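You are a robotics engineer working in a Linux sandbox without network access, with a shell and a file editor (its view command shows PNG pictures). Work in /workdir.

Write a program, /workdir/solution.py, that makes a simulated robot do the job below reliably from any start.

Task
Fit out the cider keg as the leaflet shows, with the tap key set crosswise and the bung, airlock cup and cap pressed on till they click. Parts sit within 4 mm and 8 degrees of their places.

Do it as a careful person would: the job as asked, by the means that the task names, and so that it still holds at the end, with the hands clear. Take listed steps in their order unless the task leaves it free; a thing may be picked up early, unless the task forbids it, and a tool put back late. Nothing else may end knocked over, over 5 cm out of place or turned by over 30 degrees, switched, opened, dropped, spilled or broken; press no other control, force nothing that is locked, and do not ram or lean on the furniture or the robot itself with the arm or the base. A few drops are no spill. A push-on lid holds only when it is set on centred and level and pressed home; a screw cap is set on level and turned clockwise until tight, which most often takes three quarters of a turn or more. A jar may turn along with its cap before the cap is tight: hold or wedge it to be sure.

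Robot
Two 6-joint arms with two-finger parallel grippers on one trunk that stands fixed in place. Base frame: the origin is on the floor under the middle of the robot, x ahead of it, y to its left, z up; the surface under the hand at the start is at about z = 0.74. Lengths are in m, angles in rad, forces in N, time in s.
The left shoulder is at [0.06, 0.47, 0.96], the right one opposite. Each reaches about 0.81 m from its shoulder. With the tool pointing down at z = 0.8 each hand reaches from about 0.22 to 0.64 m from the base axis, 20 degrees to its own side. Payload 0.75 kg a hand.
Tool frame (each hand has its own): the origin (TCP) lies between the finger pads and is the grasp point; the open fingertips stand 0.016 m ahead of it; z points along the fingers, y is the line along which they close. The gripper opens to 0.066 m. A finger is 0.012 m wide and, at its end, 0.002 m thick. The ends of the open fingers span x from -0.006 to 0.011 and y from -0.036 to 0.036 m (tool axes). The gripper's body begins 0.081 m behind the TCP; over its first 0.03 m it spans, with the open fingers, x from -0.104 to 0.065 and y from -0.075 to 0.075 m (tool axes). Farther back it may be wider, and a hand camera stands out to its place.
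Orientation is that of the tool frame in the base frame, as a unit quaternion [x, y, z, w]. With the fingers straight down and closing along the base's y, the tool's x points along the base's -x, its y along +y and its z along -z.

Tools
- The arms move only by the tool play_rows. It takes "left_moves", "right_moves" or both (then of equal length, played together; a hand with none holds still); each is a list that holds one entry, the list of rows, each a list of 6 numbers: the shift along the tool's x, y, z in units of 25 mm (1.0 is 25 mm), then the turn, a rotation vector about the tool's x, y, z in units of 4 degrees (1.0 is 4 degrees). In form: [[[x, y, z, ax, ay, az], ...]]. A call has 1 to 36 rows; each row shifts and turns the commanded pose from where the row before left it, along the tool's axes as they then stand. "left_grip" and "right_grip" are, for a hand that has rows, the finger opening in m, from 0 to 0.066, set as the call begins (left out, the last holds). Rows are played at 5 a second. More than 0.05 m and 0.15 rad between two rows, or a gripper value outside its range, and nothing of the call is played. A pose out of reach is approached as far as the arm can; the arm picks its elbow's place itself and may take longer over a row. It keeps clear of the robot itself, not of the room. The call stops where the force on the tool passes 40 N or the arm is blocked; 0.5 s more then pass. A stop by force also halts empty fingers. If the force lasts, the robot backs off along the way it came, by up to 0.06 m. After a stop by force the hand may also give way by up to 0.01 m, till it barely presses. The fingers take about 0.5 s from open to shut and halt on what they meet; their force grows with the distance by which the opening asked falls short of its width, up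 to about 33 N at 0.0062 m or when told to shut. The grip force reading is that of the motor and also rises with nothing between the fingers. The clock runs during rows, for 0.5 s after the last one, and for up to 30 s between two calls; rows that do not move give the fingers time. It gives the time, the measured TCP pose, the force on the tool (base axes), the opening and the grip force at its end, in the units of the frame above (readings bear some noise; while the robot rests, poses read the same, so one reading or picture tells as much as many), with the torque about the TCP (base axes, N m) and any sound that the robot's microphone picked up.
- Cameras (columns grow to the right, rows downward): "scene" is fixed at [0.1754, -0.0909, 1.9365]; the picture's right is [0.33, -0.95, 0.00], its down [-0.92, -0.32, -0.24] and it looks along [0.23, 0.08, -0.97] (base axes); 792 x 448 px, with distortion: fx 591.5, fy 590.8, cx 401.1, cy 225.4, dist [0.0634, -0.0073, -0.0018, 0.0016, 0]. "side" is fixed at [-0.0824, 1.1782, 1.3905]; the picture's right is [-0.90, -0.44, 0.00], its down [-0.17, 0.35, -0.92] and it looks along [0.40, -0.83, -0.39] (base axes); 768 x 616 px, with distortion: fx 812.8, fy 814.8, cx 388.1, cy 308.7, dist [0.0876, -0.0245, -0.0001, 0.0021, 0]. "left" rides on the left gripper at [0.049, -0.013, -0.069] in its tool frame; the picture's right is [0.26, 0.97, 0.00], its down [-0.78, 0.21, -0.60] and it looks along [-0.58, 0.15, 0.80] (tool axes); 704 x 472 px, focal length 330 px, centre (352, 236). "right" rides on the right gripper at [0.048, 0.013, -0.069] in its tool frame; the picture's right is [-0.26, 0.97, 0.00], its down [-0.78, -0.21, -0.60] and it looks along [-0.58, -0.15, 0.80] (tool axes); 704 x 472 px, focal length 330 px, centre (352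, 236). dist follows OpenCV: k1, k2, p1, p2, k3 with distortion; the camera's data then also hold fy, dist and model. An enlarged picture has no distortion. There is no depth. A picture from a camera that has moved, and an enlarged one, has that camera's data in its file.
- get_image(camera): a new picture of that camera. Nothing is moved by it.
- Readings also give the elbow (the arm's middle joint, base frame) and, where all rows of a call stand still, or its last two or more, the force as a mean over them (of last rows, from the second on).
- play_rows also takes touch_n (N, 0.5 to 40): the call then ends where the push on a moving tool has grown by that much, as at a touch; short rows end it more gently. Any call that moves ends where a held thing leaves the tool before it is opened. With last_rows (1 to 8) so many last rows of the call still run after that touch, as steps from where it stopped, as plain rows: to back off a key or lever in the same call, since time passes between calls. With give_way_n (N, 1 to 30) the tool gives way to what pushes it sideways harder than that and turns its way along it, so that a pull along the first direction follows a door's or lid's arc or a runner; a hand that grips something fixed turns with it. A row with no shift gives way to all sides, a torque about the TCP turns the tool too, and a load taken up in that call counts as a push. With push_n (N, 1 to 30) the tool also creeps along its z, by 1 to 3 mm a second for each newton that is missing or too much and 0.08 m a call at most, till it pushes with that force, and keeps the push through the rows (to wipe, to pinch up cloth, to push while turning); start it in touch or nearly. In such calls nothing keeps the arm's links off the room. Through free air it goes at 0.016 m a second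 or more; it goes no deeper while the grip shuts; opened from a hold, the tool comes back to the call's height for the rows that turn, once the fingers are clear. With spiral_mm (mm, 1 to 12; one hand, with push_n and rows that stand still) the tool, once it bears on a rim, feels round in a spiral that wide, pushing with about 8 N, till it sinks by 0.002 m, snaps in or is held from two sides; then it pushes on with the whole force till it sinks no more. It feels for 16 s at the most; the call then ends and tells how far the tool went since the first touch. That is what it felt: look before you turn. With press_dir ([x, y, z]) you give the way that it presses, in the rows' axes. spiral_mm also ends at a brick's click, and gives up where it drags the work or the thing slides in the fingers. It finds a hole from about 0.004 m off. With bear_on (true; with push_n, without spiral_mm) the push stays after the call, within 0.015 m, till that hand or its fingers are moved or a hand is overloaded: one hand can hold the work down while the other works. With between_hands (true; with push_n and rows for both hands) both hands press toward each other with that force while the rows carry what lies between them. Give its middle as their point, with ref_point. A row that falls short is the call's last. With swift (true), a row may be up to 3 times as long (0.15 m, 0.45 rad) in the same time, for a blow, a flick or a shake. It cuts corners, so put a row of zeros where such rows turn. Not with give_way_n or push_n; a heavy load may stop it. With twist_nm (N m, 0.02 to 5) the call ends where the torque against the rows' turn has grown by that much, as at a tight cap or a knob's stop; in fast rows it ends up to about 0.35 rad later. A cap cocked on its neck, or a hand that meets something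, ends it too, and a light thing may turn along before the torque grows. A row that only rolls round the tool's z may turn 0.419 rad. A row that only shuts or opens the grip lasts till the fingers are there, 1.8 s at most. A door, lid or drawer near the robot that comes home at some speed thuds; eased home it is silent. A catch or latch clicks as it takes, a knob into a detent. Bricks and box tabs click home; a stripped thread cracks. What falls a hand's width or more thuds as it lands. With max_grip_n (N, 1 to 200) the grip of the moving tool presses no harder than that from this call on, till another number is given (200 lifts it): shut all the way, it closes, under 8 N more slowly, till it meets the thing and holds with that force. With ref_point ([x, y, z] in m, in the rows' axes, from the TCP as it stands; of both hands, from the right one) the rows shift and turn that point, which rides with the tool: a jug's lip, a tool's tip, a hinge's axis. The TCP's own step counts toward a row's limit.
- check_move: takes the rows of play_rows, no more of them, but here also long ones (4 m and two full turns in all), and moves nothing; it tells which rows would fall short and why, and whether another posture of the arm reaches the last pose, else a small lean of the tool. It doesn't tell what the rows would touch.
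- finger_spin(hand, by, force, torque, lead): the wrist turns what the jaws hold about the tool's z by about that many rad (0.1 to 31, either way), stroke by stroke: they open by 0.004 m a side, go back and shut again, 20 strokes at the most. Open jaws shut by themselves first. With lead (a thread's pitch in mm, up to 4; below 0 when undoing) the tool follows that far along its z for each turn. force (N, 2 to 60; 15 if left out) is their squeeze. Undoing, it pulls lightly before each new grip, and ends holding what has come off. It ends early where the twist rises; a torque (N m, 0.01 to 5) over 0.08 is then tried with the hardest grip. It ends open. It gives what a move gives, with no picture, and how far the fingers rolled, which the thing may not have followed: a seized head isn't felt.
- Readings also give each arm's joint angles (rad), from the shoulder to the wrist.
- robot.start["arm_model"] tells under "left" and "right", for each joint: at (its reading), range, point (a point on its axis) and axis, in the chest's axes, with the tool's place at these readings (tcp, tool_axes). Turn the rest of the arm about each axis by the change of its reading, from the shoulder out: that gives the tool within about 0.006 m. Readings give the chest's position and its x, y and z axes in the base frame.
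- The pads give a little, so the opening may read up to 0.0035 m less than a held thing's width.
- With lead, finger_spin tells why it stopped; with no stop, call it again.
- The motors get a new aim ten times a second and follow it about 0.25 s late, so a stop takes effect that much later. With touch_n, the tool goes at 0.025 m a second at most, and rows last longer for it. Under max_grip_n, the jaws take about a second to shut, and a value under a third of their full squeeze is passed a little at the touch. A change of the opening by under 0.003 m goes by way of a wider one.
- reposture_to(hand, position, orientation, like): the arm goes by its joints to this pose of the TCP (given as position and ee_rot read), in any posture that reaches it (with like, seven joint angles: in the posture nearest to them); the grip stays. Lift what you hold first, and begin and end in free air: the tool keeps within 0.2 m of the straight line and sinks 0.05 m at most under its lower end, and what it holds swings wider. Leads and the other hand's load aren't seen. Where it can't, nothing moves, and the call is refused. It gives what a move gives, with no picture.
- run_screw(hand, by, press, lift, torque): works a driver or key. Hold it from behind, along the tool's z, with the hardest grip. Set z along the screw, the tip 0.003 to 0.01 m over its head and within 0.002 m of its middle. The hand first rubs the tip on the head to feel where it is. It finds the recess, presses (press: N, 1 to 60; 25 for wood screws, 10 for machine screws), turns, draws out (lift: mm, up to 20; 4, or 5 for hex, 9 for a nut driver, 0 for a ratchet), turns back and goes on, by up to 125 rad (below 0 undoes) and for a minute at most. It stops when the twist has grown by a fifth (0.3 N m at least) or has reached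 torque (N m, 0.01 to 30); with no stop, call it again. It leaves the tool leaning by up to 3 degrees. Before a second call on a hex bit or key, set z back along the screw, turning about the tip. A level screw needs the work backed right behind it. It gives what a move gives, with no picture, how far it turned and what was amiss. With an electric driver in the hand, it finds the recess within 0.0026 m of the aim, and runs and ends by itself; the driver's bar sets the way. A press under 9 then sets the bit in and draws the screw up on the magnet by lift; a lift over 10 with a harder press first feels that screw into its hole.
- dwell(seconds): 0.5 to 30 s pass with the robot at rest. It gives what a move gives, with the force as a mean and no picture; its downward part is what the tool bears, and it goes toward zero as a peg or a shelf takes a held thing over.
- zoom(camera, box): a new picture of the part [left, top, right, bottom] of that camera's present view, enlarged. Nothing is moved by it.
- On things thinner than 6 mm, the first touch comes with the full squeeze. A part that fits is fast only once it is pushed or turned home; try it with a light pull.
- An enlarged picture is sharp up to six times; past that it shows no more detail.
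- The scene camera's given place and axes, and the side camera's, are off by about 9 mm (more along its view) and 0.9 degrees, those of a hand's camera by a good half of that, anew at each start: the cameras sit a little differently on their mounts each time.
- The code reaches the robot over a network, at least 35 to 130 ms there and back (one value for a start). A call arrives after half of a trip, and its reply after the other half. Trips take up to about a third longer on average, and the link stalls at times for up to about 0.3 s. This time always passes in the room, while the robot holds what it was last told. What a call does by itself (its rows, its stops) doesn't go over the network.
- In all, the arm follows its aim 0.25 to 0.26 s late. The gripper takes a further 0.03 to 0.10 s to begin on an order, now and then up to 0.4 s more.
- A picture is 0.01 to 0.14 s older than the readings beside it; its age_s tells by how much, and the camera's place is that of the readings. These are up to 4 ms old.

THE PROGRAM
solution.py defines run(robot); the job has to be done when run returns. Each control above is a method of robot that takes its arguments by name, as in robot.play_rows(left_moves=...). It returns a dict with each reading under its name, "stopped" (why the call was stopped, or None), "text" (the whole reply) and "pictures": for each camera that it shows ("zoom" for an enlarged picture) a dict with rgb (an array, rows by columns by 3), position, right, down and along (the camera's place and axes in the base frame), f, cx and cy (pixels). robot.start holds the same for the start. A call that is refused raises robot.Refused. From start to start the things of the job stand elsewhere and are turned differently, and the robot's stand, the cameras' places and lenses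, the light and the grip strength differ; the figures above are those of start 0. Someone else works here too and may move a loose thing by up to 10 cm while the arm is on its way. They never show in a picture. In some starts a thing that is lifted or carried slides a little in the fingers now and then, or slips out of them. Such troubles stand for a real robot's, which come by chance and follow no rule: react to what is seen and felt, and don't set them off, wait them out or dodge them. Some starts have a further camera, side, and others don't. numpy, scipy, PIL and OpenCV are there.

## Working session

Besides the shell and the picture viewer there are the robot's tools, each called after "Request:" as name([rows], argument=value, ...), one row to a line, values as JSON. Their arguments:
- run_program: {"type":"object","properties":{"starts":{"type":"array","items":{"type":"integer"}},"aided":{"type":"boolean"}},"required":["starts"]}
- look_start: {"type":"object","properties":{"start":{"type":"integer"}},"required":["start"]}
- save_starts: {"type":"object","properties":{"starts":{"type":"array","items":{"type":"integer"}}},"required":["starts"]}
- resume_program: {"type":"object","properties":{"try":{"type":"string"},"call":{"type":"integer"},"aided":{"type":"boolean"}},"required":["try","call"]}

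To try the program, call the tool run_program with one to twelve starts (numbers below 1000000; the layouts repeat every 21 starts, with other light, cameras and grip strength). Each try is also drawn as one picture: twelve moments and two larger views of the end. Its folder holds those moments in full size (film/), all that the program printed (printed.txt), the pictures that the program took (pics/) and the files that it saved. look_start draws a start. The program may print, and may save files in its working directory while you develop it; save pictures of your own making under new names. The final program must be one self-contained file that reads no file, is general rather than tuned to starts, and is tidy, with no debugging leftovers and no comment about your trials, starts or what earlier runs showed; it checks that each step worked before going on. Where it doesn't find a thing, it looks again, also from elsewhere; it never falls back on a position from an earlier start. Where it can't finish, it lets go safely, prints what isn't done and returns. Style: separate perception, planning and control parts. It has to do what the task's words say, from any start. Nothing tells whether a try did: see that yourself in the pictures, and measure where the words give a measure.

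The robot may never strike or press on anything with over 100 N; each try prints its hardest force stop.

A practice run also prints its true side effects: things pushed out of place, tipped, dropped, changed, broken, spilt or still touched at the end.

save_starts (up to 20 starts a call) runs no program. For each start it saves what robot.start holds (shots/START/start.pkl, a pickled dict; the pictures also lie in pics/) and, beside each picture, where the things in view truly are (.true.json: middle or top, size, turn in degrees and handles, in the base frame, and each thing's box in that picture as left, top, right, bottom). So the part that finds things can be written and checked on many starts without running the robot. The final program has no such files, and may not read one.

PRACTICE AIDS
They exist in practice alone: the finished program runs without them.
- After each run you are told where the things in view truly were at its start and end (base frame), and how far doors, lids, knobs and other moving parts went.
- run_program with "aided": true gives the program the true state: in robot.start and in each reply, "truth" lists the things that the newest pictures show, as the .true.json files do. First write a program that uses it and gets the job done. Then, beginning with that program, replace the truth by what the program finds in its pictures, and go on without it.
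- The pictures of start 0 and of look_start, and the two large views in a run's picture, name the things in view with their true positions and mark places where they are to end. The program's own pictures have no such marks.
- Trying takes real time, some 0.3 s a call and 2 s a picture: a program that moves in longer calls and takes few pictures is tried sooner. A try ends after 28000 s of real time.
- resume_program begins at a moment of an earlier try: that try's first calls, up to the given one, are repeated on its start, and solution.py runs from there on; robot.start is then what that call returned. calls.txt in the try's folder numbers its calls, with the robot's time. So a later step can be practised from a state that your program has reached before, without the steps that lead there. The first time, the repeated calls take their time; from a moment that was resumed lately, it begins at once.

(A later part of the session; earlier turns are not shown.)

```bash
cd /workdir; cat src/a_math.py src/b_shapes.py
```

```text
"""Fits out a cider keg with two arms: tap key, thermometer, bung, airlock cup, bell and cap.

The file has five parts: geometry, perception, planning, control and the job itself.
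Lengths are in metres, except in the shape tables, which are in millimetres.
"""
import contextlib
import copy
import functools
import itertools

import cv2
import numpy as np
from scipy.spatial import ConvexHull
from scipy.spatial.transform import Rotation

MM = 1e-3
DEG = np.pi / 180
UP = np.array([0.0, 0.0, 1.0])
TABLE_Z = 0.74
SIDES = {"left": 1.0, "right": -1.0}


# ======================================================================================
# Geometry: poses, solids and the shapes of the things
# ======================================================================================

def other(side):
    return "right" if side == "left" else "left"


def unit(v):
    return v / np.maximum(np.linalg.norm(v, axis=-1, keepdims=True), 1e-12)


def rot(vector):
    return cv2.Rodrigues(np.array(vector, float))[0]


def rotvec(matrix):
    return Rotation.from_matrix(matrix).as_rotvec()


def rot_about(axis, angle):
    """Rotation matrices about the x (0), y (1) or z (2) axis, for one angle or many."""
    angle = np.asarray(angle, float)
    i, j = (axis + 1) % 3, (axis + 2) % 3
    out = np.zeros(angle.shape + (3, 3))
    out[..., axis, axis] = 1
    out[..., i, i] = out[..., j, j] = np.cos(angle)
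    out[..., j, i], out[..., i, j] = np.sin(angle), -np.sin(angle)
    return out


def rot_between(a, b):
    """The shortest rotation that takes direction a to direction b."""
    axis = np.cross(unit(a), unit(b))
    return rot(unit(axis) * np.arctan2(np.linalg.norm(axis), unit(a) @ unit(b)))


def pose(position=(0, 0, 0), rotation=np.eye(3)):
    position, rotation = np.asarray(position, float), np.asarray(rotation, float)
    out = np.zeros(np.broadcast_shapes(position.shape[:-1], rotation.shape[:-2]) + (4, 4))
    out[..., :3, :3], out[..., :3, 3], out[..., 3, 3] = rotation, position, 1
    return out


def inverse(frame):
    back = np.swapaxes(frame[..., :3, :3], -1, -2)
    return pose(-(back @ frame[..., :3, 3:])[..., 0], back)


def apply(frame, points):
    """Points (n, 3) carried by one frame, or by many (..., 4, 4)."""
    points = np.asarray(points, float)
    if frame.ndim == 2:
        return points @ frame[:3, :3].T + frame[:3, 3]
    return points @ np.swapaxes(frame[..., :3, :3], -1, -2) + frame[..., None, :3, 3]


def shifted(frame, by):
    return pose(frame[..., :3, 3] + by, frame[..., :3, :3])


def nudged(frame, step):
    """The frame shifted by step[:3] and turned about its own origin by step[3:]."""
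    return pose(frame[:3, 3] + step[:3], rot(step[3:]) @ frame[:3, :3])


def step_between(start, end):
    return np.r_[end[:3, 3] - start[:3, 3], rotvec(end[:3, :3] @ start[:3, :3].T)]


def lever(arm):
    """Turns a step taken at one point into the same rigid step at that point + arm."""
    out = np.eye(6)
    out[:3, 3:] = np.cross(np.eye(3), arm).T
    return out


def spread(shift, turn):
    """Covariance of a step with these standard deviations (numbers or triples)."""
    return np.diag(np.r_[np.broadcast_to(shift, 3), np.broadcast_to(turn, 3)] ** 2)


def angle_between(a, b):
    return np.arccos(np.clip(np.sum(unit(a) * unit(b), -1), -1, 1))


def along_line(a, b, step):
    """Points between a and b, about step apart, and the line's direction at each."""
    count = max(1, int(np.linalg.norm(b - a) / step))
    share = (np.arange(count)[:, None] + 0.5) / count
    return a + share * (b - a), np.tile(unit(b - a), (count, 1))


class Lathe:
    """A solid of revolution about the z axis of its frame.

    profile: its section as (radius, height) corners, from the bottom round the outside.
    rims: the circles that show as edges in a picture.
    """
    CELL, PAD = 0.25 * MM, 24 * MM

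    def __init__(self, profile, rims=(), frame=np.eye(4)):
        self.profile = np.array(profile, float) * MM
        self.rims = np.array(rims, float).reshape(-1, 2) * MM
        self.frame, self.into = frame, inverse(frame)
        self.low = np.array([0, self.profile[:, 1].min() - self.PAD])
        self.high = self.profile.max(0) + self.PAD
        radius, height = self.profile[:, 0].max(), self.profile[:, 1]
        self.corners = apply(frame, list(itertools.product(
            (-radius, radius), (-radius, radius), (height.min(), height.max()))))

    def table(self):
        """The signed distance from the profile on a grid of radii and heights."""
        grid = np.stack(np.meshgrid(*(np.arange(a, b + 2 * self.CELL, self.CELL)
                                      for a, b in zip(self.low, self.high)), indexing="ij"), -1)
        nearest, inside = np.full(grid.shape[:2], np.inf), np.zeros(grid.shape[:2], bool)
        for a, b in zip(self.profile, np.roll(self.profile, -1, 0)):
            if a[0] == b[0] == 0:
                continue
            share = np.clip((grid - a) @ (b - a) / ((b - a) @ (b - a)), 0, 1)
            nearest = np.minimum(nearest, np.linalg.norm(grid - a - share[..., None] * (b - a), axis=-1))
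            if a[1] != b[1]:
                crossing = a[0] + (grid[..., 1] - a[1]) * (b[0] - a[0]) / (b[1] - a[1])
                inside ^= ((a[1] > grid[..., 1]) != (b[1] > grid[..., 1])) & (grid[..., 0] < crossing)
        return np.where(inside, -nearest, nearest)

    def distance(self, points):
        local = apply(self.into, points)
        radius, height = np.hypot(local[..., 0], local[..., 1]), local[..., 2]
        r, z = np.minimum(radius, self.high[0]), np.clip(height, self.low[1], self.high[1])
        i, j = (r / self.CELL + 0.5).astype(int), ((z - self.low[1]) / self.CELL + 0.5).astype(int)
        return self.table[i, j] + 0.8 * np.hypot(radius - r, height - z)

    def edges(self, eye, step):
        """Points and tangents of the rims and of the outline as seen from the eye."""
        eye = apply(self.into, eye)
        found = []
        for radius, height in self.rims:
            turn = np.linspace(0, 2 * np.pi, max(8, int(2 * np.pi * radius / step)), endpoint=False)
            cos, sin = np.cos(turn), np.sin(turn)
            found.append((np.c_[radius * cos, radius * sin, height + 0 * cos], np.c_[-sin, cos, 0 * cos]))
        for (r0, z0), (r1, z1) in zip(self.profile, self.profile[1:]):
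            if z1 - z0 < 2.5 * MM:
                continue
            cos = (r0 + (r1 - r0) * (eye[2] - z0) / (z1 - z0)) / max(np.hypot(*eye[:2]), 1e-9)
            for sign in (1, -1) if abs(cos) < 0.95 else ():
                turn = np.arctan2(eye[1], eye[0]) + sign * np.arccos(cos)
                out = np.array([np.cos(turn), np.sin(turn), 0])
                found.append(along_line(r0 * out + z0 * UP, r1 * out + z1 * UP, step))
        return [(apply(self.frame, p), t @ self.frame[:3, :3].T) for p, t in found]


class Hull:
    """A convex solid round its corners, with its edges rounded off if rounding is given.

    lines: the pairs of corners that show as edges in a picture.
    """

    def __init__(self, corners, lines=(), rounding=0):
        self.points, self.lines, self.rounding = np.array(corners, float) * MM, lines, rounding * MM
        self.planes = np.unique(ConvexHull(self.points).equations.round(7), axis=0)
        self.corners = self.points + self.rounding * np.sign(self.points - self.points.mean(0))

    def distance(self, points):
        heights = points @ self.planes[:, :3].T + self.planes[:, 3]
        if not self.rounding:
            return heights.max(-1)
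        return np.linalg.norm(np.maximum(heights, 0), axis=-1) + np.minimum(heights.max(-1), 0) - self.rounding

    def edges(self, eye, step):
        found = []
        for a, b in (self.points[list(line)] for line in self.lines):
            points, tangents = along_line(a, b, step)
            if not self.rounding:
                found.append((points, tangents))
                continue
            for side in unit(np.cross(b - a, eye - a)) * [[self.rounding], [-self.rounding]]:
                shown = self.distance(points + side) > -0.02 * MM
                found.append((points[shown] + side, tangents[shown]))
        return found


def box(xs, ys, zs, drawn=False, rounding=0):
    corners = list(itertools.product(*((a + rounding, b - rounding) for a, b in (xs, ys, zs))))
    lines = [(i, i | bit) for i in range(8) for bit in (1, 2, 4) if not i & bit]
    return Hull(corners, lines if drawn else (), rounding)


class Shape:
    """A rigid thing made of solids. A clear one hides nothing."""

    def __init__(self, *solids, clear=False):
        self.solids, self.clear = solids, clear
        self.round = len(solids) == 1 and isinstance(solids[0], Lathe)
        corners = np.vstack([solid.corners for solid in solids])
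        self.low, self.high = corners.min(0), corners.max(0)
        self.middle, self.radius = (self.low + self.high) / 2, np.linalg.norm(self.high - self.low) / 2

    def distance(self, points, within=np.inf):
        """Signed distance of the points from the surface, cut off at within."""
        out = np.full(points.shape[:-1], float(within))
        for solid in self.solids:
            low, high = solid.corners.min(0) - within, solid.corners.max(0) + within
            near = ((points > low) & (points < high)).all(-1)
            if near.any():
                out[near] = np.minimum(out[near], solid.distance(points[near]))
        return out

    def edges(self, eye, step):
        found = [pair for solid in self.solids for pair in solid.edges(eye, step)]
        return np.vstack([p for p, _ in found]), np.vstack([t for _, t in found])


def barrel_radius(x):
    return 75.8 - 13.8 * (x / 100) ** 2


def socket(radius, bore, bottom, top, x):
    """An upright tube with a chamfered mouth, x along the keg."""
    profile = [(0, bottom), (radius, bottom), (radius, top), (bore + 1.5, top), (bore, top - 1.5),
               (bore, bottom + 2), (0, bottom + 2)]
    return Lathe(profile, [(radius, bottom), (radius, top), (bore, top - 1.5)], pose([x * MM, 0, 0]))


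def lengthwise(height):
    return pose(height * MM * UP, rot_about(1, np.pi / 2))


def hole_rim(radius, height, x=0):
    return Lathe([(0, height - 1), (radius, height - 1), (radius, height), (0, height)], [(radius, height)],
                 pose([x * MM, 0, 0]))


# The keg's origin is on the table under the bunghole, with x toward the tap. A part's origin
# is at its lower end as fitted, with z upward.
SHAPES = {
    "keg": Shape(
        Lathe([(0, -94), (57, -94), (57, -100), *((barrel_radius(x), x) for x in range(-100, 101, 20)),
               (57, 100), (57, 94), (0, 94)],
              [(barrel_radius(x) + 0.6, end * x) for x in (27.8, 40, 83.6, 97.8) for end in (1, -1)],
              lengthwise(95.8)),
        Lathe([(0, 160), (21.9, 160), (21.9, 179.1), (13.2, 179.1), (13.2, 165), (0, 165)],
              [(21.9, 179.1), (13.2, 179.1)]),
        socket(8.8, 3.35, 160, 183, -51.8),
        socket(12, 7.3, 50.2, 77, 141.7),
        Lathe([(0, 29), (5.5, 29), (7, 51), (0, 51)], frame=pose([141.7 * MM, 0, 0])),
        Lathe([(0, 94), (8.2, 94), (8.2, 132), (0, 132)], frame=lengthwise(62.9)),
        *(Hull([(end * x, side * y, z) for x in (55.5, 72) for y, z in ((76.4, 0), (76.4, 15), (50, 50))
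                for side in (1, -1)]) for end in (1, -1))),
    "tall block": Shape(box((-65, 65), (-40, 40), (0, 72), drawn=True)),
    "low block": Shape(box((-35, 35), (-35, 35), (0, 28), drawn=True), hole_rim(5.3, 28)),
    "key": Shape(
        Lathe([(0, 0), (5.5, 0), (7, 2), (7, 24), (10.5, 24), (10.5, 28), (4.5, 34), (0, 34)],
              [(5.5, 0), (7, 2), (10.5, 24), (10.5, 28)]),
        box((-22, 22), (-6, 6), (34, 46), drawn=True, rounding=2)),
    "thermometer": Shape(Lathe([(0, 0), (1.2, 0), (3, 6), (3, 60), (20, 64), (20, 76), (0, 76)],
                               [(1.2, 0), (20, 64), (20, 76)])),
    "bung": Shape(Lathe([(5.2, 0), (11.2, 0), (13, 5), (13, 17), (18, 17), (18, 29.2), (17.2, 30), (6.7, 30),
                         (5.2, 28.5)], [(11.2, 0), (18, 17), (18, 29.2), (5.2, 28.5)])),
    "cup": Shape(Lathe([(0, 0), (3.4, 0), (4.9, 3), (4.9, 23), (18, 26), (18, 72), (15.5, 72), (15.5, 29), (4.9, 29),
                        (4.9, 75), (3.1, 79), (0, 79)], [(3.4, 0), (18, 26), (18, 72), (15.5, 72), (3.1, 79)]),
                 clear=True),
    "bell": Shape(Lathe([(0, 0), (11, 0), (11, 43), (9, 45), (0, 45)], [(11, 0), (9, 0), (11.2, 43), (9, 45)])),
    "cap": Shape(Lathe([(0, 0), (21, 0), (21, 25), (19, 27), (0, 27)], [(21, 0), (18.3, 0), (21, 25), (19, 27)])),
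    "leaflet": Shape(Hull([(x, y, z) for y, z in ((0, 0), (151, 265), (193, 0)) for x in (-210, 210)],
                          [(0, 1), (0, 2), (1, 3), (2, 3)])),
}
STAND = Shape(box((-300, 170), (-650, 650), (700, 820)),
              *(box((-25, 145), (y - 85, y + 85), (740, 930), rounding=60) for y in (470, -470)))

PAD = np.array([3.4, 0, 8]) * MM
FINGERTIP = np.array([7, 0, 16.3]) * MM
WIDEST = 66 * MM


@functools.lru_cache(64)
def finger_ends(opening):
    """The tapered ends of both fingers in the tool frame, for an opening in mm."""
    corners = [(8.2, -0.1, 16.3), (-1.4, -0.1, 16.3), (17.1, 4.1, -26.7), (-16.7, 4.1, -26.7),
               (8.2, 2.7, 16.3), (-1.4, 2.7, 16.3), (17.1, 20.8, -26.7), (-16.7, 20.8, -26.7)]
    return Shape(*(Hull([(x, end * (opening / 2 + y), z) for x, y, z in corners], [(0, 1), (1, 3), (4, 6)])
                   for end in (1, -1)))


@functools.lru_cache(64)
def hand_shape(opening):
    """The whole hand in the tool frame, as a thing to see past and to keep clear of."""
    root = [(18, -26), (22, -38), (30, -44), (34, -52), (31, -60), (24, -81), (-24, -81), (-28, -55), (-17, -26)]
    roots = [Hull([(x, end * (opening / 2 + y), z) for x, z in root for y in (3, 22 if z > -30 else 31)])
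             for end in (1, -1)]
    return Shape(*finger_ends(opening).solids, *roots, box((-35, 35), (-75, 75), (-105, -81)),
                 box((-35, 35), (-35, 35), (-220, -105)), box((-112, -35), (-24, 24), (-140, -92)),
                 box((30, 65), (-25, 25), (-100, -72)))


def beads(start, end):
    """Balls (x, y, z, radius) that fill the tapered rod between two balls given in mm."""
    start, end = np.array(start, float), np.array(end, float)
    length, share, out = np.linalg.norm(end[:3] - start[:3]), 0.0, []
    while share < 1:
        out.append(start + share * (end - start))
        share += max(out[-1][3], 2.5) / max(length, 1e-6)
    return np.array(out + [end]) * MM


@functools.lru_cache(64)
def hand_balls(opening):
    """The hand as balls in the tool frame, for sweeping it through the room."""
    finger = np.vstack([beads((0, 1.4, 15, 1.4), (-8.5, 12.5, -27, 8.5)),
                        beads((6.8, 1.4, 15, 1.4), (9, 12.5, -27, 8.5)),
                        beads((-10, 14, -38, 11), (-14, 17, -62, 16)),
                        beads((12, 14, -38, 11), (19, 17, -55, 16))]) + [0, opening * MM / 2, 0, 0]
    return np.vstack([finger, finger * [1, -1, 1, 1],
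                      beads((18, -60, -95, 19), (18, 60, -95, 19)), beads((-18, -60, -95, 19), (-18, 60, -95, 19)),
                      beads((0, 0, -120, 38), (0, 0, -200, 40)), beads((-45, 0, -110, 18), (-88, 0, -116, 31)),
                      beads((52, -10, -75, 18), (52, 10, -75, 18))])


# ======================================================================================
# Geometry: the arms
# ======================================================================================

UPPER_ARM, FOREARM, HAND = 0.30594, 0.3, 0.1997
ELBOW_BEND = np.arctan2(0.06, 0.3)
MOVING_JOINTS = [0, 1, 3, 4, 5, 6]
LINK = Shape(box((-42, 42), (-42, 42), (-30, 330), rounding=25))
FINGERS_DOWN = np.diag([-1.0, 1.0, -1.0])


def leaning(heading, lean):
    """The tool's axes with the fingers leaning from straight down toward a heading."""
    return rot_about(2, heading) @ rot_about(1, -np.asarray(lean)) @ FINGERS_DOWN


class Kinematics:
    """One arm's geometry. Joint angles come in sets of six, one set or many."""

    def __init__(self, side, start):
        model = start["arm_model"][side]
        self.shoulder = np.array(start["chest position"]) + model["point"][1]
        self.limits = np.array(model["range"])[MOVING_JOINTS]
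        self.mirror = -SIDES[side]

    def chain(self, joints):
        """The elbow, the wrist, the tool's pose and the six joint axes."""
        q = np.moveaxis(np.asarray(joints, float), -1, 0)
        waist = rot_about(2, self.mirror * q[0])
        elbow = self.shoulder + (waist @ rot_about(1, q[1] + ELBOW_BEND))[..., 2] * UPPER_ARM
        forearm = waist @ rot_about(1, q[1] + q[2]) @ rot_about(2, self.mirror * q[3])
        wrist = elbow + forearm[..., 2] * FOREARM
        tool = forearm @ rot_about(1, q[4]) @ rot_about(2, self.mirror * q[5])
        axes = [self.mirror * waist[..., 2], waist[..., 1], waist[..., 1],
                self.mirror * forearm[..., 2], forearm[..., 1], self.mirror * tool[..., 2]]
        return elbow, wrist, pose(wrist + tool[..., 2] * HAND, tool), axes

    def tool(self, joints):
        return self.chain(joints)[2]

    def body(self, joints, opening):
        """The hand, the forearm and the upper arm as (shape, pose)."""
        elbow, wrist, tool, _ = self.chain(joints)
        return [(hand_shape(round(opening / MM)), tool), (LINK, pose(elbow, rot_between(UP, wrist - elbow))),
                (LINK, pose(self.shoulder, rot_between(UP, elbow - self.shoulder)))]

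    def jacobian(self, joints):
        elbow, wrist, tool, axes = self.chain(joints)
        pivots = np.array([self.shoulder, self.shoulder, elbow, wrist, wrist, wrist])
        return np.c_[np.cross(axes, tool[:3, 3] - pivots), axes].T

    def joints(self, tool):
        """The joint angles for a tool pose; not a number where it is out of reach."""
        wrist = tool[..., :3, 3] - tool[..., :3, 2] * HAND - self.shoulder
        heading, span = np.arctan2(wrist[..., 1], wrist[..., 0]), np.linalg.norm(wrist, axis=-1)
        with np.errstate(invalid="ignore"):
            lift = np.arccos(wrist[..., 2] / span) - np.arccos(
                (UPPER_ARM ** 2 + span ** 2 - FOREARM ** 2) / (2 * UPPER_ARM * span))
            bend = np.arccos((span ** 2 - UPPER_ARM ** 2 - FOREARM ** 2) / (2 * UPPER_ARM * FOREARM))
        rest = np.swapaxes(rot_about(2, heading) @ rot_about(1, lift + bend), -1, -2) @ tool[..., :3, :3]
        return np.stack([self.mirror * heading, lift - ELBOW_BEND, bend + ELBOW_BEND,
                         self.mirror * np.arctan2(rest[..., 1, 2], rest[..., 0, 2]),
                         np.arccos(np.clip(rest[..., 2, 2], -1, 1)),
                         self.mirror * np.arctan2(rest[..., 2, 1], -rest[..., 2, 0])], -1)

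    def ease(self, joints):
        """How far the posture is from a limit, a straight elbow or a straight wrist (rad)."""
        low = np.maximum(self.limits[:, 0], [-9, -9, ELBOW_BEND + 0.25, -9, 0.2, -9])
        return np.nan_to_num(np.minimum(joints - low, self.limits[:, 1] - joints).min(-1), nan=-1.0)
```

```bash
cd /workdir; cat src/e_sight.py; cat dev/trace.py
```

```text
# ======================================================================================
# Perception: finding things and keeping track of them
# ======================================================================================

TABLE_LOW, TABLE_HIGH = np.array([0.17, -0.68]), np.array([0.92, 0.68])
CELL = 2.5 * MM

# Colours as log(red / green) and log(blue / green), less those of the table, and how many
# times as strong they can look.
TINTS = {"keg": (0.42, -0.39, 1.2), "tall block": (0.26, -0.26, 1.2), "low block": (0.23, -0.23, 1.2),
         "key": (0.39, -0.36, 1.2), "thermometer": (0.13, -0.08, 2.2), "bung": (0.67, -0.36, 1.3),
         "cup": (0.08, -0.06, 3.2), "bell": (0.28, -0.72, 1.5), "cap": (0.84, -0.11, 1.4),
         "leaflet": (0.13, -0.1, 2.0)}

# The ways a thing can rest: its tilt, and the angles (degrees) that it may be turned to.
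ANY_WAY, HALF_WAY = range(0, 360, 15), range(0, 180, 15)
RESTS = {"keg": [(0, range(0, 360, 10))], "tall block": [(0, range(0, 180, 8))],
         "low block": [(0, range(0, 90, 10))], "leaflet": [(0, range(-126, -50, 4))],
         "key": [(80, ANY_WAY), (180, HALF_WAY)],
         "thermometer": [(0, [0]), (180, [0]), (74, ANY_WAY)],
         "bung": [(0, [0]), (180, [0]), (66, ANY_WAY), (90, ANY_WAY)],
         "cup": [(0, [0]), (180, [0]), (90, ANY_WAY)],
         "bell": [(0, [0]), (180, [0]), (90, ANY_WAY)],
         "cap": [(0, [0]), (180, [0]), (90, ANY_WAY)]}

# The radii of the mouths of the parts that look much the same either way up.
MOUTHS = {"bell": 9 * MM, "cap": 18.3 * MM}

KEY_TURNS = pose(rotation=rot_about(2, np.arange(0, 180, 30) * DEG))
KEY_HOLES = (pose(np.array([[33, 0, 48], [-33, 0, 48]]) * MM)[:, None] @ KEY_TURNS).reshape(-1, 4, 4)
IN_HOLE = spread(0.7 * MM, (1 * DEG, 1 * DEG, 10 * DEG))

ENOUGH_EDGES, SURE = 25, 0.7 * MM
FIT_NOISE = spread(0.2 * MM, 0.15 * DEG)
SLID = spread((3 * MM, 0.2 * MM, 3 * MM), (1 * DEG, 5 * DEG, 1 * DEG))
ASKEW = spread((1.5 * MM, 1.5 * MM, 4 * MM), 4 * DEG)
READING_NOISE = spread(0.35 * MM, 0.1 * DEG)


@functools.lru_cache(None)
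def filling(name):
    """Points all through a thing, in its own frame."""
    shape = SHAPES[name]
    points = np.random.default_rng(0).uniform(shape.low, shape.high, (6000, 3))
    return points[shape.distance(points) < 0][:500]


def resting(name, turn, spot):
    """The pose of a thing that rests on the table, turned so, with its middle over the spot."""
    shape = SHAPES[name]
    lowest = shape.low[2] if turn[2, 2] > 0.999 else (shape.edges(np.ones(3), 2 * MM)[0] @ turn[2]).min()
    return pose(np.r_[spot[:2] - (turn @ shape.middle)[:2], TABLE_Z - lowest], turn)


def within_reach(points):
    """Whether points are on that part of the table where the loose things can be."""
    x, y = points[..., 0], np.abs(points[..., 1])
    return (x < 0.8) & (y < 0.62) & (x + y < 1.25)


def colour_logs(rgb):
    """Red and blue against green, the brightness, and whether the colour is washed out."""
    red, green, blue = np.moveaxis(np.log(rgb + 10), -1, 0)
    return np.stack([red - green, blue - green, (red + green + blue) / 3, rgb[..., 0] > BURNT], -1)


def likeness(name, colours):
    """How well colours, less that of the table round them, go with a thing (0 to 1)."""
    tint, most = np.array(TINTS[name][:2]), TINTS[name][2]
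    strength = np.linalg.norm(tint)
    nearest = np.clip(colours[..., :2] @ tint / (tint @ tint), 0.8 - 0.13 / strength * colours[..., 3], most)[..., None] * tint
    alike = np.exp(-0.5 * np.sum((colours[..., :2] - nearest) ** 2, -1) / (0.028 + 0.11 * strength) ** 2)
    return alike * np.clip(colours[..., 2] / 0.16, 0, 1) if SHAPES[name].clear else alike


def gapes(view, name, frame):
    """Whether the upper end of a standing part is darker than its rim, as its mouth is."""
    shape, angles = SHAPES[name], np.arange(0, 360, 10) * DEG
    centre = apply(frame, shape.middle) + shape.middle[2] * UP
    radii = np.array([0.3 * MOUTHS[name], 0.7 * MOUTHS[name], (MOUTHS[name] + shape.high[0]) / 2])
    shades = view.sample(view.project(centre + radii[:, None, None] * rot_about(2, angles)[:, :, 0])).mean(-1)
    return np.median(shades[:2]) < 0.9 * np.median(shades[2])


class TableMap:
    """What a view shows of the table, as colours on a level grid."""

    def __init__(self, view, covers):
        self.view = view
        self.grid = np.stack(np.meshgrid(*(np.arange(a, b, CELL) for a, b in zip(TABLE_LOW, TABLE_HIGH)),
                                         TABLE_Z, indexing="ij"), -1)[:, :, 0]
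        pixels = view.project(self.grid)
        coarse = self.grid[::2, ::2]
        behind = hidden(coarse.reshape(-1, 3), view.eye, covers).reshape(coarse.shape[:2])
        behind = behind.repeat(2, 0).repeat(2, 1)[:len(pixels), :pixels.shape[1]]
        self.free = view.contains(pixels) & ~behind
        logs = colour_logs(view.sample(pixels))
        usual = np.median(logs[self.free], 0) if self.free.any() else np.zeros(4)
        bare = (self.free & (np.linalg.norm(logs[..., :2] - usual[:2], axis=-1) < 0.06))[..., None].astype(np.float32)
        sums = cv2.GaussianBlur(np.concatenate([logs * bare, bare], -1), (0, 0), 16)
        self.ground = (sums[..., :4] + 0.01 * usual) / (sums[..., 4:] + 0.01)
        self.colours = logs - self.ground
        plain = cv2.findNonZero(cv2.erode(bare[..., 0].astype(np.uint8), np.ones((9, 9))))
        self.table = np.zeros(self.free.shape, np.uint8)
        if plain is not None:
            cv2.fillConvexPoly(self.table, cv2.convexHull(plain), 1)

    def ground_at(self, point):
        behind = self.view.on_level(self.view.project(point), TABLE_Z)
        i, j = np.clip(((behind[:2] - TABLE_LOW) / CELL).astype(int), 0, np.array(self.free.shape) - 1)
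        return self.ground[i, j]

    def spots(self, name, count):
        """The likeliest places of a thing's middle, by its colour and size."""
        shape = SHAPES[name]
        alike = (likeness(name, self.colours) * self.free * (name == "leaflet" or self.table)).astype(np.float32)
        size = 0.3 * np.prod((shape.high - shape.low)[:2]) ** 0.5 / CELL
        score = cv2.GaussianBlur(alike, (0, 0), size) - cv2.GaussianBlur(alike, (0, 0), 2.5 * size)
        peaks = (score >= cv2.dilate(score, np.ones((4 * int(size) + 1,) * 2))) & (score > 0.04)
        points = self.grid[peaks][np.argsort(-score[peaks])]
        spots = [self.view.on_level(self.view.project(point), TABLE_Z + shape.middle[2]) for point in points]
        return [spot for spot in spots if name == "leaflet" or within_reach(spot)][:count]


class Sight:
    """Takes pictures and enters what they show into the belief.

    refuted: for each thing, the places where it was believed to be and then proved not to be.
    """

    def __init__(self, robot, belief):
        self.robot, self.belief, self.refuted = robot, belief, {name: [] for name in SHAPES}
        self.lenses = {camera: View.of(robot.start["pictures"][camera]) for camera in ("scene", *SIDES)}
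        belief.put("scene camera", self.lenses["scene"].frame, SCENE_CAMERA_ERROR)
        self.mounts = {side: inverse(belief[side]) @ self.lenses[side].frame for side in SIDES}
        for side in SIDES:
            belief.put(side + " camera", self.mounts[side], HAND_CAMERA_ERROR, side)
            belief.put(side + " fingers", np.eye(4), spread(1e-5, 1e-5), side)

    def view(self, camera, point=None, half_width=None):
        """A new picture, enlarged round a point if one is given."""
        lens = self.lenses[camera].at(self.belief[camera + " camera"])
        half, middle = lens.size / 2, lens.size / 2
        if point is not None:
            half = half * np.clip(half_width / lens.pixel_size(point) / half.min(), 1 / 6, 1)
            middle = np.clip(lens.project(point), half, lens.size - half)
        if camera in SIDES and half[0] > 0.45 * lens.size[0]:
            picture = self.robot.get_image(camera=camera)["pictures"][camera]
        else:
            box_ = np.clip(np.r_[middle - half, middle + half], 0, np.tile(lens.size, 2)).round(1)
            picture = self.robot.zoom(camera=camera, box=box_.tolist())["pictures"]["zoom"]
        view = View.of(picture)
        if camera in SIDES:
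            joints = self.belief.arms[camera].joints(view.frame @ inverse(self.mounts[camera]))
            if np.abs(joints - self.belief.joints[camera]).max() < 0.05:
                self.belief.joints[camera] = joints
        view.camera = camera
        return view

    def aligned(self, view):
        return view.at(self.belief[view.camera + " camera"])

    def covers(self, camera, *but):
        """What may stand between a camera and a thing."""
        arms = [(*link, 1.5 * MM if side == camera else 8 * MM) for side in SIDES for link in self.belief.body(side)]
        return arms + [(*thing, 1.2 * MM) for thing in self.belief.things(*but)]

    def match(self, view, name, shape, covers, noise):
        """Fits a thing near where it is expected. Returns the fit and its prior covariance."""
        expected = self.belief[name]
        prior = self.belief.doubt(name, view.camera + " camera") + noise
        view, middle = self.aligned(view), apply(expected, shape.middle)
        to_middle = lever(middle - expected[:3, 3])[:3]
        across = (view.frame[:3, :2].T @ to_middle)
        doubt = np.sqrt(np.linalg.eigvalsh(across @ prior @ across.T)[-1])
        starts = [expected]
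        if doubt > 0.8 * MM:
            cell = max(shape.radius / 70, doubt / 14, view.pixel_size(middle))
            starts += [frame for _, frame in scan(view, shape, [expected], 3.5 * doubt, cell, covers)]
        reach = np.clip(3 * doubt, 1.5 * MM, max(shape.radius / 14, 2.5 * MM))
        fits = [fit_pose([view], shape, start, expected, prior, covers, reach) for start in starts]
        for fit in fits:
            step = step_between(expected, fit.frame)
            fit.score *= np.exp(-max(step @ np.linalg.solve(prior, step) - 9, 0) / 60) * min(fit.count / ENOUGH_EDGES, 1)
        return max(fits, key=lambda fit: fit.score), prior

    def measure(self, view, name):
        """Corrects the belief by a thing's place in the view. False if it isn't there, None if it is hidden."""
        noise = FIT_NOISE if self.belief.parent[name] == view.camera else FIT_NOISE + READING_NOISE
        fit, prior = self.match(view, name, SHAPES[name], self.covers(view.camera, name), noise)
        if fit.score < max(least_score(name), 0.41):
            return None if fit.count < ENOUGH_EDGES else False
        self.belief.learn(name, view.camera + " camera", fit, prior)
        return True

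    def check(self, camera, name):
        """Measures a thing in a new picture that is enlarged round it."""
        shape = SHAPES[name]
        doubt = np.sqrt(np.diag(self.belief.doubt(name, camera + " camera"))[:3].max())
        middle = apply(self.belief[name], shape.middle)
        return self.measure(self.view(camera, middle, 1.1 * shape.radius + 3 * doubt + 5 * MM), name)

    def faces(self, camera, point):
        lens = self.lenses[camera].at(self.belief[camera + " camera"])
        return lens.contains(lens.project(point), 40) and lens.pixel_size(point) < 2.5 * MM

    def unsure(self, name, base):
        return np.linalg.eigvalsh(self.belief.doubt(name, base)[:2, :2])[-1] > SURE ** 2

    def confirm(self, side, names):
        """Measures things with the hands' cameras and returns those that aren't there.

        The scene camera is asked too if one isn't seen, or if the last one's place beside the
        first is unsure.
        """
        view = self.view(side)
        found = {name: [self.measure(view, name)] for name in names}
        middle = np.mean([apply(self.belief[name], SHAPES[name].middle) for name in names], 0)
        for camera in (other(side), "scene"):
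            wanted = camera in SIDES or not all(map(any, found.values())) or self.unsure(names[-1], names[0])
            if wanted and self.faces(camera, middle):
                view = self.view(camera, middle, 0.13)
                for name in names:
                    found[name].append(self.measure(view, name))
        return [name for name in names if False in found[name] and True not in found[name]]

    def track(self, side, name):
        """Measures a part in a hand or in its seat, searching wider if it has shifted. False if it isn't seen."""
        view, covariance = self.view(side), self.belief.covariance.copy()
        doubt, pivot = (SLID, PAD) if self.belief.parent[name] in SIDES else (ASKEW, None)
        for share in (0, 1, 4):
            self.belief.loosen(name, share * doubt, pivot)
            if self.measure(view, name):
                return True
        self.belief.covariance = covariance
        return False

    def measure_fingers(self, view):
        """Finds where a hand's camera sits by the fingers in its picture."""
        name = view.camera + " fingers"
        shape = finger_ends(round(self.belief.opening[view.camera] / MM, 1))
        fit, prior = self.match(view, name, shape, [], spread(0.1 * MM, 0.1 * DEG))
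        if fit.score > 0.7:
            self.belief.learn(name, view.camera + " camera", fit, prior)
        return fit.score > 0.7

    def table_map(self, view, *but):
        covers = [(shape, frame, margin + 4 * MM) for shape, frame, margin in self.covers(view.camera, *but)]
        return TableMap(self.aligned(view), [*covers, (STAND, np.eye(4), 15 * MM)])

    def in_view(self, camera, points, belief):
        """Which of the points a camera has a clear view of."""
        lens = self.lenses[camera].at(belief[camera + " camera"])
        covers = [(*thing, 15 * MM) for thing in belief.things("cup") + belief.body("left") + belief.body("right")]
        seen = lens.contains(lens.project(points), 25) & (np.linalg.norm(points - lens.eye, axis=1) < 0.0025 * lens.focal)
        seen[seen] = ~hidden(points[seen], lens.eye, covers)
        return seen

    def search(self, view, name):
        """Looks for a thing all over the table that the view shows. False if it isn't there."""
        table, best = self.table_map(view, name), None
        for spot in table.spots(name, 7):
            if any(np.linalg.norm(apply(frame, shape.middle) - spot) < 25 * MM for shape, frame in self.belief.things()):
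                continue
            close = self.view(view.camera, spot, 1.5 * SHAPES[name].radius + 20 * MM)
            fit, prior = self.recognise(self.aligned(close), view.camera, name, spot, table)
            fit.score *= 0.85 ** sum(np.linalg.norm(place - spot) < 40 * MM for place in self.refuted[name])
            if best is None or fit.score > best[0].score:
                best = fit, prior, close
            if fit.score > least_score(name) + 0.15:
                break
        if best is None or best[0].score < least_score(name):
            return False
        fit, prior, close = best
        turn = fit.frame[:3, :3] if name in PARTS else rot_about(2, heading_of(fit.frame))
        self.belief.put(name, resting(name, turn, apply(fit.frame, SHAPES[name].middle)), prior)
        prior = self.belief.doubt(name, view.camera + " camera") + FIT_NOISE
        fit = fit_pose([self.aligned(close)], SHAPES[name], fit.frame, self.belief[name], prior,
                       self.covers(view.camera, name), 2 * MM)
        self.belief.learn(name, view.camera + " camera", fit, prior)
        return True

    def search_on(self, camera, name, base, frames, doubt):
        """Looks for a part near some poses on another thing. False if it isn't there."""
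        if base not in self.belief:
            return False
        middle = np.mean([apply(self.belief[base] @ frame, SHAPES[name].middle) for frame in frames], 0)
        view, scores = self.view(camera, middle, 70 * MM), []
        for frame in frames:
            self.belief.put(name, frame, doubt, base)
            scores.append(self.match(view, name, SHAPES[name], self.covers(camera, name), FIT_NOISE)[0].score)
        self.belief.put(name, frames[np.argmax(scores)], doubt, base)
        if not self.measure(view, name):
            self.belief.drop(name)
        return name in self.belief

    def recognise(self, view, camera, name, spot, table):
        """The best fit of a thing near a spot, over all the ways that it can rest."""
        shape, covers = SHAPES[name], self.covers(camera, name)
        cell = max(shape.radius / 45, 0.7 * MM)
        best = Fit(None, None, 0.0, 0), None
        for tilt, headings in RESTS[name]:
            turns = [rot_about(2, heading * DEG) @ rot_about(0, tilt * DEG) for heading in headings]
            frames = [resting(name, turn, spot) for turn in turns]
            height, sway = (5 * MM, (2 if tilt % 180 == 0 else 7) * DEG) if name in PARTS else (0.3 * MM, 0.1 * DEG)
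            rest = spread((50 * MM, 50 * MM, height), (sway, sway, 10 * DEG))
            slack = rest + self.level_doubt(camera, spot)
            for _, start in scan(view, shape, frames, 0.6 * shape.radius + 10 * MM, cell, covers):
                turn = min(turns, key=lambda turn: -np.sum(turn * start[:3, :3]))
                middle = view.on_level(view.project(apply(start, shape.middle)), apply(frames[0], shape.middle)[2])
                expected = resting(name, turn, middle)
                fit = fit_pose([view], shape, expected, expected, slack, covers, 6 * cell, 4)
                inside = apply(fit.frame, filling(name))
                inside = inside[~hidden(inside, view.eye, covers) & view.contains(view.project(inside))]
                if len(inside) < 60:
                    continue
                colours = colour_logs(view.sample(view.project(inside)[None])) - table.ground_at(spot)
                fit.score *= min(1, likeness(name, colours).mean() / 0.3) * min(1, fit.count / 40)
                fit.score *= 1 if tilt == 0 or name == "thermometer" else 0.9
                if name in MOUTHS and tilt % 180 == 0 and gapes(view, name, fit.frame) != (tilt == 180):
                    fit.score *= 0.7
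                if fit.score > best[0].score:
                    best = fit, rest
        return best

    def level_doubt(self, camera, point):
        """The covariance of the table's pose at a point, as a camera sees it."""
        frame, slope = self.belief.locate(camera + " camera")
        slope = lever(point - frame[:3, 3]) @ slope
        return slope @ self.belief.covariance @ slope.T


PARTS = ["key", "thermometer", "bung", "cup", "bell", "cap"]


def least_score(name):
    return 0.36 if SHAPES[name].clear else 0.5


def heading_of(frame):
    return np.arctan2(frame[1, 0], frame[0, 0])


# ---------------------------------------------------------------- dev trace (not in the final file)
import pickle as _pk, time as _tm, traceback as _tb, copy as _cp
np.set_printoptions(precision=1, suppress=True, linewidth=220)
_out = open('log.txt', 'w'); _print = print
def print(*a, loud=False, **k):
    _print(*a, file=_out, flush=True)
    if loud: _print(*a)
    elif a and str(a[0]).startswith(('Setback', 'Not finished')): _print(_n(), *a); _print(_n(), 'SETBACK', *a[1:], file=_out)
_T = dict(calls=[], meas=[], moves=[], npic=0, truth={})
class _Rob:
    def __init__(s, r): s.r = r; s.start = r.start; s.Refused = r.Refused
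    def __getattr__(s, k):
        def f(**a):
            out = getattr(s.r, k)(**a)
            rec = {x: y for x, y in out.items() if x != 'pictures'}
            rec['pictures'] = {c: {x: y for x, y in p.items() if x != 'rgb'} for c, p in out.get('pictures', {}).items()}
            _T['calls'].append((k, a, rec)); _T['npic'] += len(rec['pictures'])
            for t in out.get('truth') or []: _T['truth'][t['name']] = t
            if k == 'play_rows':
                known = ('time', 'left', 'right', 'chest')
                odd = [l for l in out['text'].split('\n') if l.strip() and not l.startswith(known)]
                odd = [l for l in odd if not l.startswith(('Played', 'stops so far'))]
                if odd: print('   #%d TEXT' % len(_T['calls']), ' | '.join(odd)[:300])
            return out
        return f
def _n(): return '#%d' % len(_T['calls'])
def _s(v): return '[' + ' '.join('%.1f' % x for x in v) + ']'
def _st(step): return _s(step[:3] / MM) + _s(step[3:] / DEG)
def _wrap(cls, name, before=None, after=None):
    old = getattr(cls, name)
    def new(self, *a, **k):
        c = before(self, *a, **k) if before else None
        out = old(self, *a, **k)
        if after: after(self, c, out, *a, **k)
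        return out
    setattr(cls, name, new)
def _view(self, c, out, *a, **k): out.call = len(_T['calls'])
_wrap(Sight, 'view', after=_view)
def _match(self, c, out, view, name, shape, covers, noise):
    fit, prior = out; B = self.belief; e = B[name]
    _T['meas'].append(dict(call=view.call, name=name, cam=self.aligned(view).frame, camera=view.camera, expected=e, frame=fit.frame, score=fit.score, prior=prior,
                           value=dict(B.value), parent=dict(B.parent), joints=dict(B.joints), opening=dict(B.opening)))
    if view.camera != 'scene' or name != 'key' or fit.score > 0.45:
        print('   #%d see %s/%s %.2f n%d d%s sd%s' % (view.call, view.camera[0], name, fit.score, fit.count, _st(step_between(e, fit.frame)), _s(np.sqrt(np.diag(prior))[:3] / MM)))
_wrap(Sight, 'match', after=_match)
def _search(self, c, out, view, name, *a):
    print('  ', _n(), 'search', view.camera, name, out and _s(apply(self.belief[name], SHAPES[name].middle) / MM) + ' tilt %.0f' % (angle_between(self.belief[name][:3, 2], UP) / DEG))
_wrap(Sight, 'search', after=_search)
def _f0(self, side, *a, **k): return self.belief.joints[side], self.aim[side]
def _f1(self, c, out, side, path, pace, free=True, **k):
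    B = self.belief; goal = B.arms[side].tool(path[-1])
    _T['moves'].append(dict(call=len(_T['calls']), side=side, q0=c[0], aim0=c[1], path=path - B.value[side], q=B.joints[side], free=free, pace=pace))
    print('   %s move %s %.0fmm short%s F%s' % (_n(), side[0], np.linalg.norm(goal[:3, 3] - B.arms[side].tool(path[0])[:3, 3]) / MM, _st(step_between(B[side], goal)), _s(self.reply[side + '_contact_force'])))
_wrap(Control, 'follow', _f0, _f1)
def _p0(self, side, *a, **k): return self.belief[side]
def _p1(self, c, out, side, *a, **k):
    print('   %s push %s %s moved%s F%s lead%s' % (_n(), side[0], 'push' if a else 'relax', _st(step_between(c, self.belief[side])), _s(self.reply[side + '_contact_force']), _s((self.aim[side] - self.belief.joints[side]) * 1e3)))
_wrap(Control, 'push', _p0, _p1); _wrap(Control, 'relax', _p0, _p1)
def _pl(self, c, out, side, aims, **k):
    import sys
    who = sys._getframe(2).f_code.co_name
    if who in ('tap', 'push'):
        B = self.belief; n = [n for n in PARTS if n in B and B.parent[n] in ('keg', 'bung', 'cup', side)][-1]
        where = apply(inverse(B[n]), apply(B[side], FINGERTIP)) - SHAPES[n].high[2] * UP
        print('     %s %s%s F%s lead%s' % (_n(), who, _s(where / MM), _s(self.reply[side + '_contact_force']), _s((self.aim[side] - B.joints[side]) * 1e3)))
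_wrap(Control, 'play', after=_pl)
_wrap(Control, 'grip', after=lambda self, c, out, side, o, *a: print('   %s grip %s %.0f -> %.1f F%.0f' % (_n(), side[0], o / MM, out / MM, self.reply[side + '_grasp_force'])))
def _gd(c):
    if c.grip is None: return 'o%.0f c%.1f' % (c.opening * 1e3, c.cost)
    G = c.grip.frame; p = G[:3, 3] + G[:3, :3] @ PAD
    return '%s x%.0f z%.0f w%.0f p%.0f o%.0f c%.1f' % (c.side[0].upper(), p[0] * 1e3, p[2] * 1e3, c.grip.width * 1e3, np.arctan2(-G[2, 0] - G[2, 1], -G[2, 2]) / DEG, c.opening * 1e3, c.cost)
for _k in [k for k in vars(Job) if not k.startswith('_') and k not in ('travel', 'approach', 'park', 'look', 'work', 'offset', 'attempt', 'note', 'seated', 'any_loose', 'secure', 'ready_grip', 'note_click', 'let_go', 'close_on', 'glance', 'done', 'need', 'lose', 'accounted_for', 'set_fingers', 'search', 'fit_all', 'put_keg_back', 'bring_in_reach', 'park_both', 'missing', 'on_seat', 'find', 'take_as_seated', 'sunk', 'line_up')]:
    _wrap(Job, _k, lambda self, *a, _k=_k, **k: print(_n(), 't=%.0f' % self.control.reply['time'], _k.upper(), *[_gd(x) if isinstance(x, Choice) else x for x in a if isinstance(x, (str, Choice))]))
def _look(self, c, out, side, name):
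    B = self.belief; seat = B[SEATS[name].base] @ SEATS[name].frame; rel = inverse(seat) @ B[name]
    print('      %s in seat: %s tilt %s' % (name, _s(rel[:3, 3] / MM), _s(rel[:2, 2] / DEG)), 'sd', _s(np.sqrt(np.diag(B.doubt(name, 'keg'))[:3]) / MM))
_wrap(Job, 'look', after=_look)
def _watch(self, c, out, side, name, *a):
    B = self.belief; w = B[side + ' camera'][:3, 3] - B[name][:3, 3]
    print('      watch', out, 'dist %.0f el %.0f az %.0f' % (np.linalg.norm(w) / MM, np.arcsin(unit(w)[2]) / DEG, np.arctan2(w[1], w[0]) / DEG))
_wrap(Job, 'watch', after=_watch)
for _k in ('shoving', 'key_turning'):
    _wrap(Planner, _k, after=lambda self, c, out, *a, _k=_k: print('  ', _k, out.side and (out.side, _s(out.frame[:3, 3] / MM), _s(out.move[:2, 3] / MM), '%.0f c%.1f' % (heading_of(out.move) / DEG, out.cost))))
_wrap(Job, 'give_up', lambda self, e: print(_tb.format_exc()[-200:] if not isinstance(e, Setback) else '', loud=not isinstance(e, Setback)) or print(_tb.format_exc()))
_run = run
def run(robot):
    t0 = _tm.time(); c0 = _tm.process_time()
    try: _run(_Rob(robot))
    except Exception: print(_n(), _tb.format_exc()[-160:], loud=True); print(_tb.format_exc())
    finally:
        _pk.dump(_T, open('trace.pkl', 'wb')); print('real %.0f s cpu %.0f s calls %d pics %d' % (_tm.time() - t0, _tm.process_time() - c0, len(_T['calls']), _T['npic']), loud=True)
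def _save(self, *a, **k):
    keep = lambda o, *skip: {x: y for x, y in vars(o).items() if x not in skip}
    _T.setdefault('states', {})[len(_T['calls']) + _T.get('base', 0)] = _pk.dumps(dict(
        belief=keep(self.belief, 'arms'), control=keep(self.control, 'robot', 'belief', 'reply'), start=_T.get('start'),
        held=self.held and (self.planner.load(self.held.side), GRIPS[self.planner.load(self.held.side)].index(self.held.grip), keep(self.held, 'grip')),
        job=keep(self, 'belief', 'control', 'sight', 'planner', 'held', 'refusal')))
for _k in ('pick', 'insert', 'press', 'tap', 'get_clear', 'pass_over'): _wrap(Job, _k, _save)
def restore(robot, folder, call):
    """A Job as it was at that call of an earlier try."""
    T = _pk.load(open('/workdir/runs/%s/trace.pkl' % folder, 'rb')); now = robot.start
    first = _pk.load(open('/workdir/shots/%d/start.pkl' % int(folder.split('start')[1]), 'rb'))
    robot.start = first; J = Job(robot); robot.start = now; _T['base'] = call
    if call in T.get('states', {}):
        s = _pk.loads(T['states'][call]); vars(J.belief).update(s['belief']); vars(J.control).update(s['control']); vars(J).update(s['job'])
        if s['held']: J.held = Choice(0, grip=GRIPS[s['held'][0]][s['held'][1]]); vars(J.held).update(s['held'][2])
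        J.control.reply = [r for k, a, r in T['calls'][:call - T.get('base', 0)] if 'time' in r][-1]
    else:
        m = [m for m in T['meas'] if m['call'] <= call][-1]
        for k, v in m['value'].items(): J.belief.put(k, v, np.eye(6) * 1e-6 if k in SIDES else spread(0.3 * MM, 0.1 * DEG), m['parent'][k])
        J.control.read(now); J.control.aim = dict(J.belief.joints)
    return J
```

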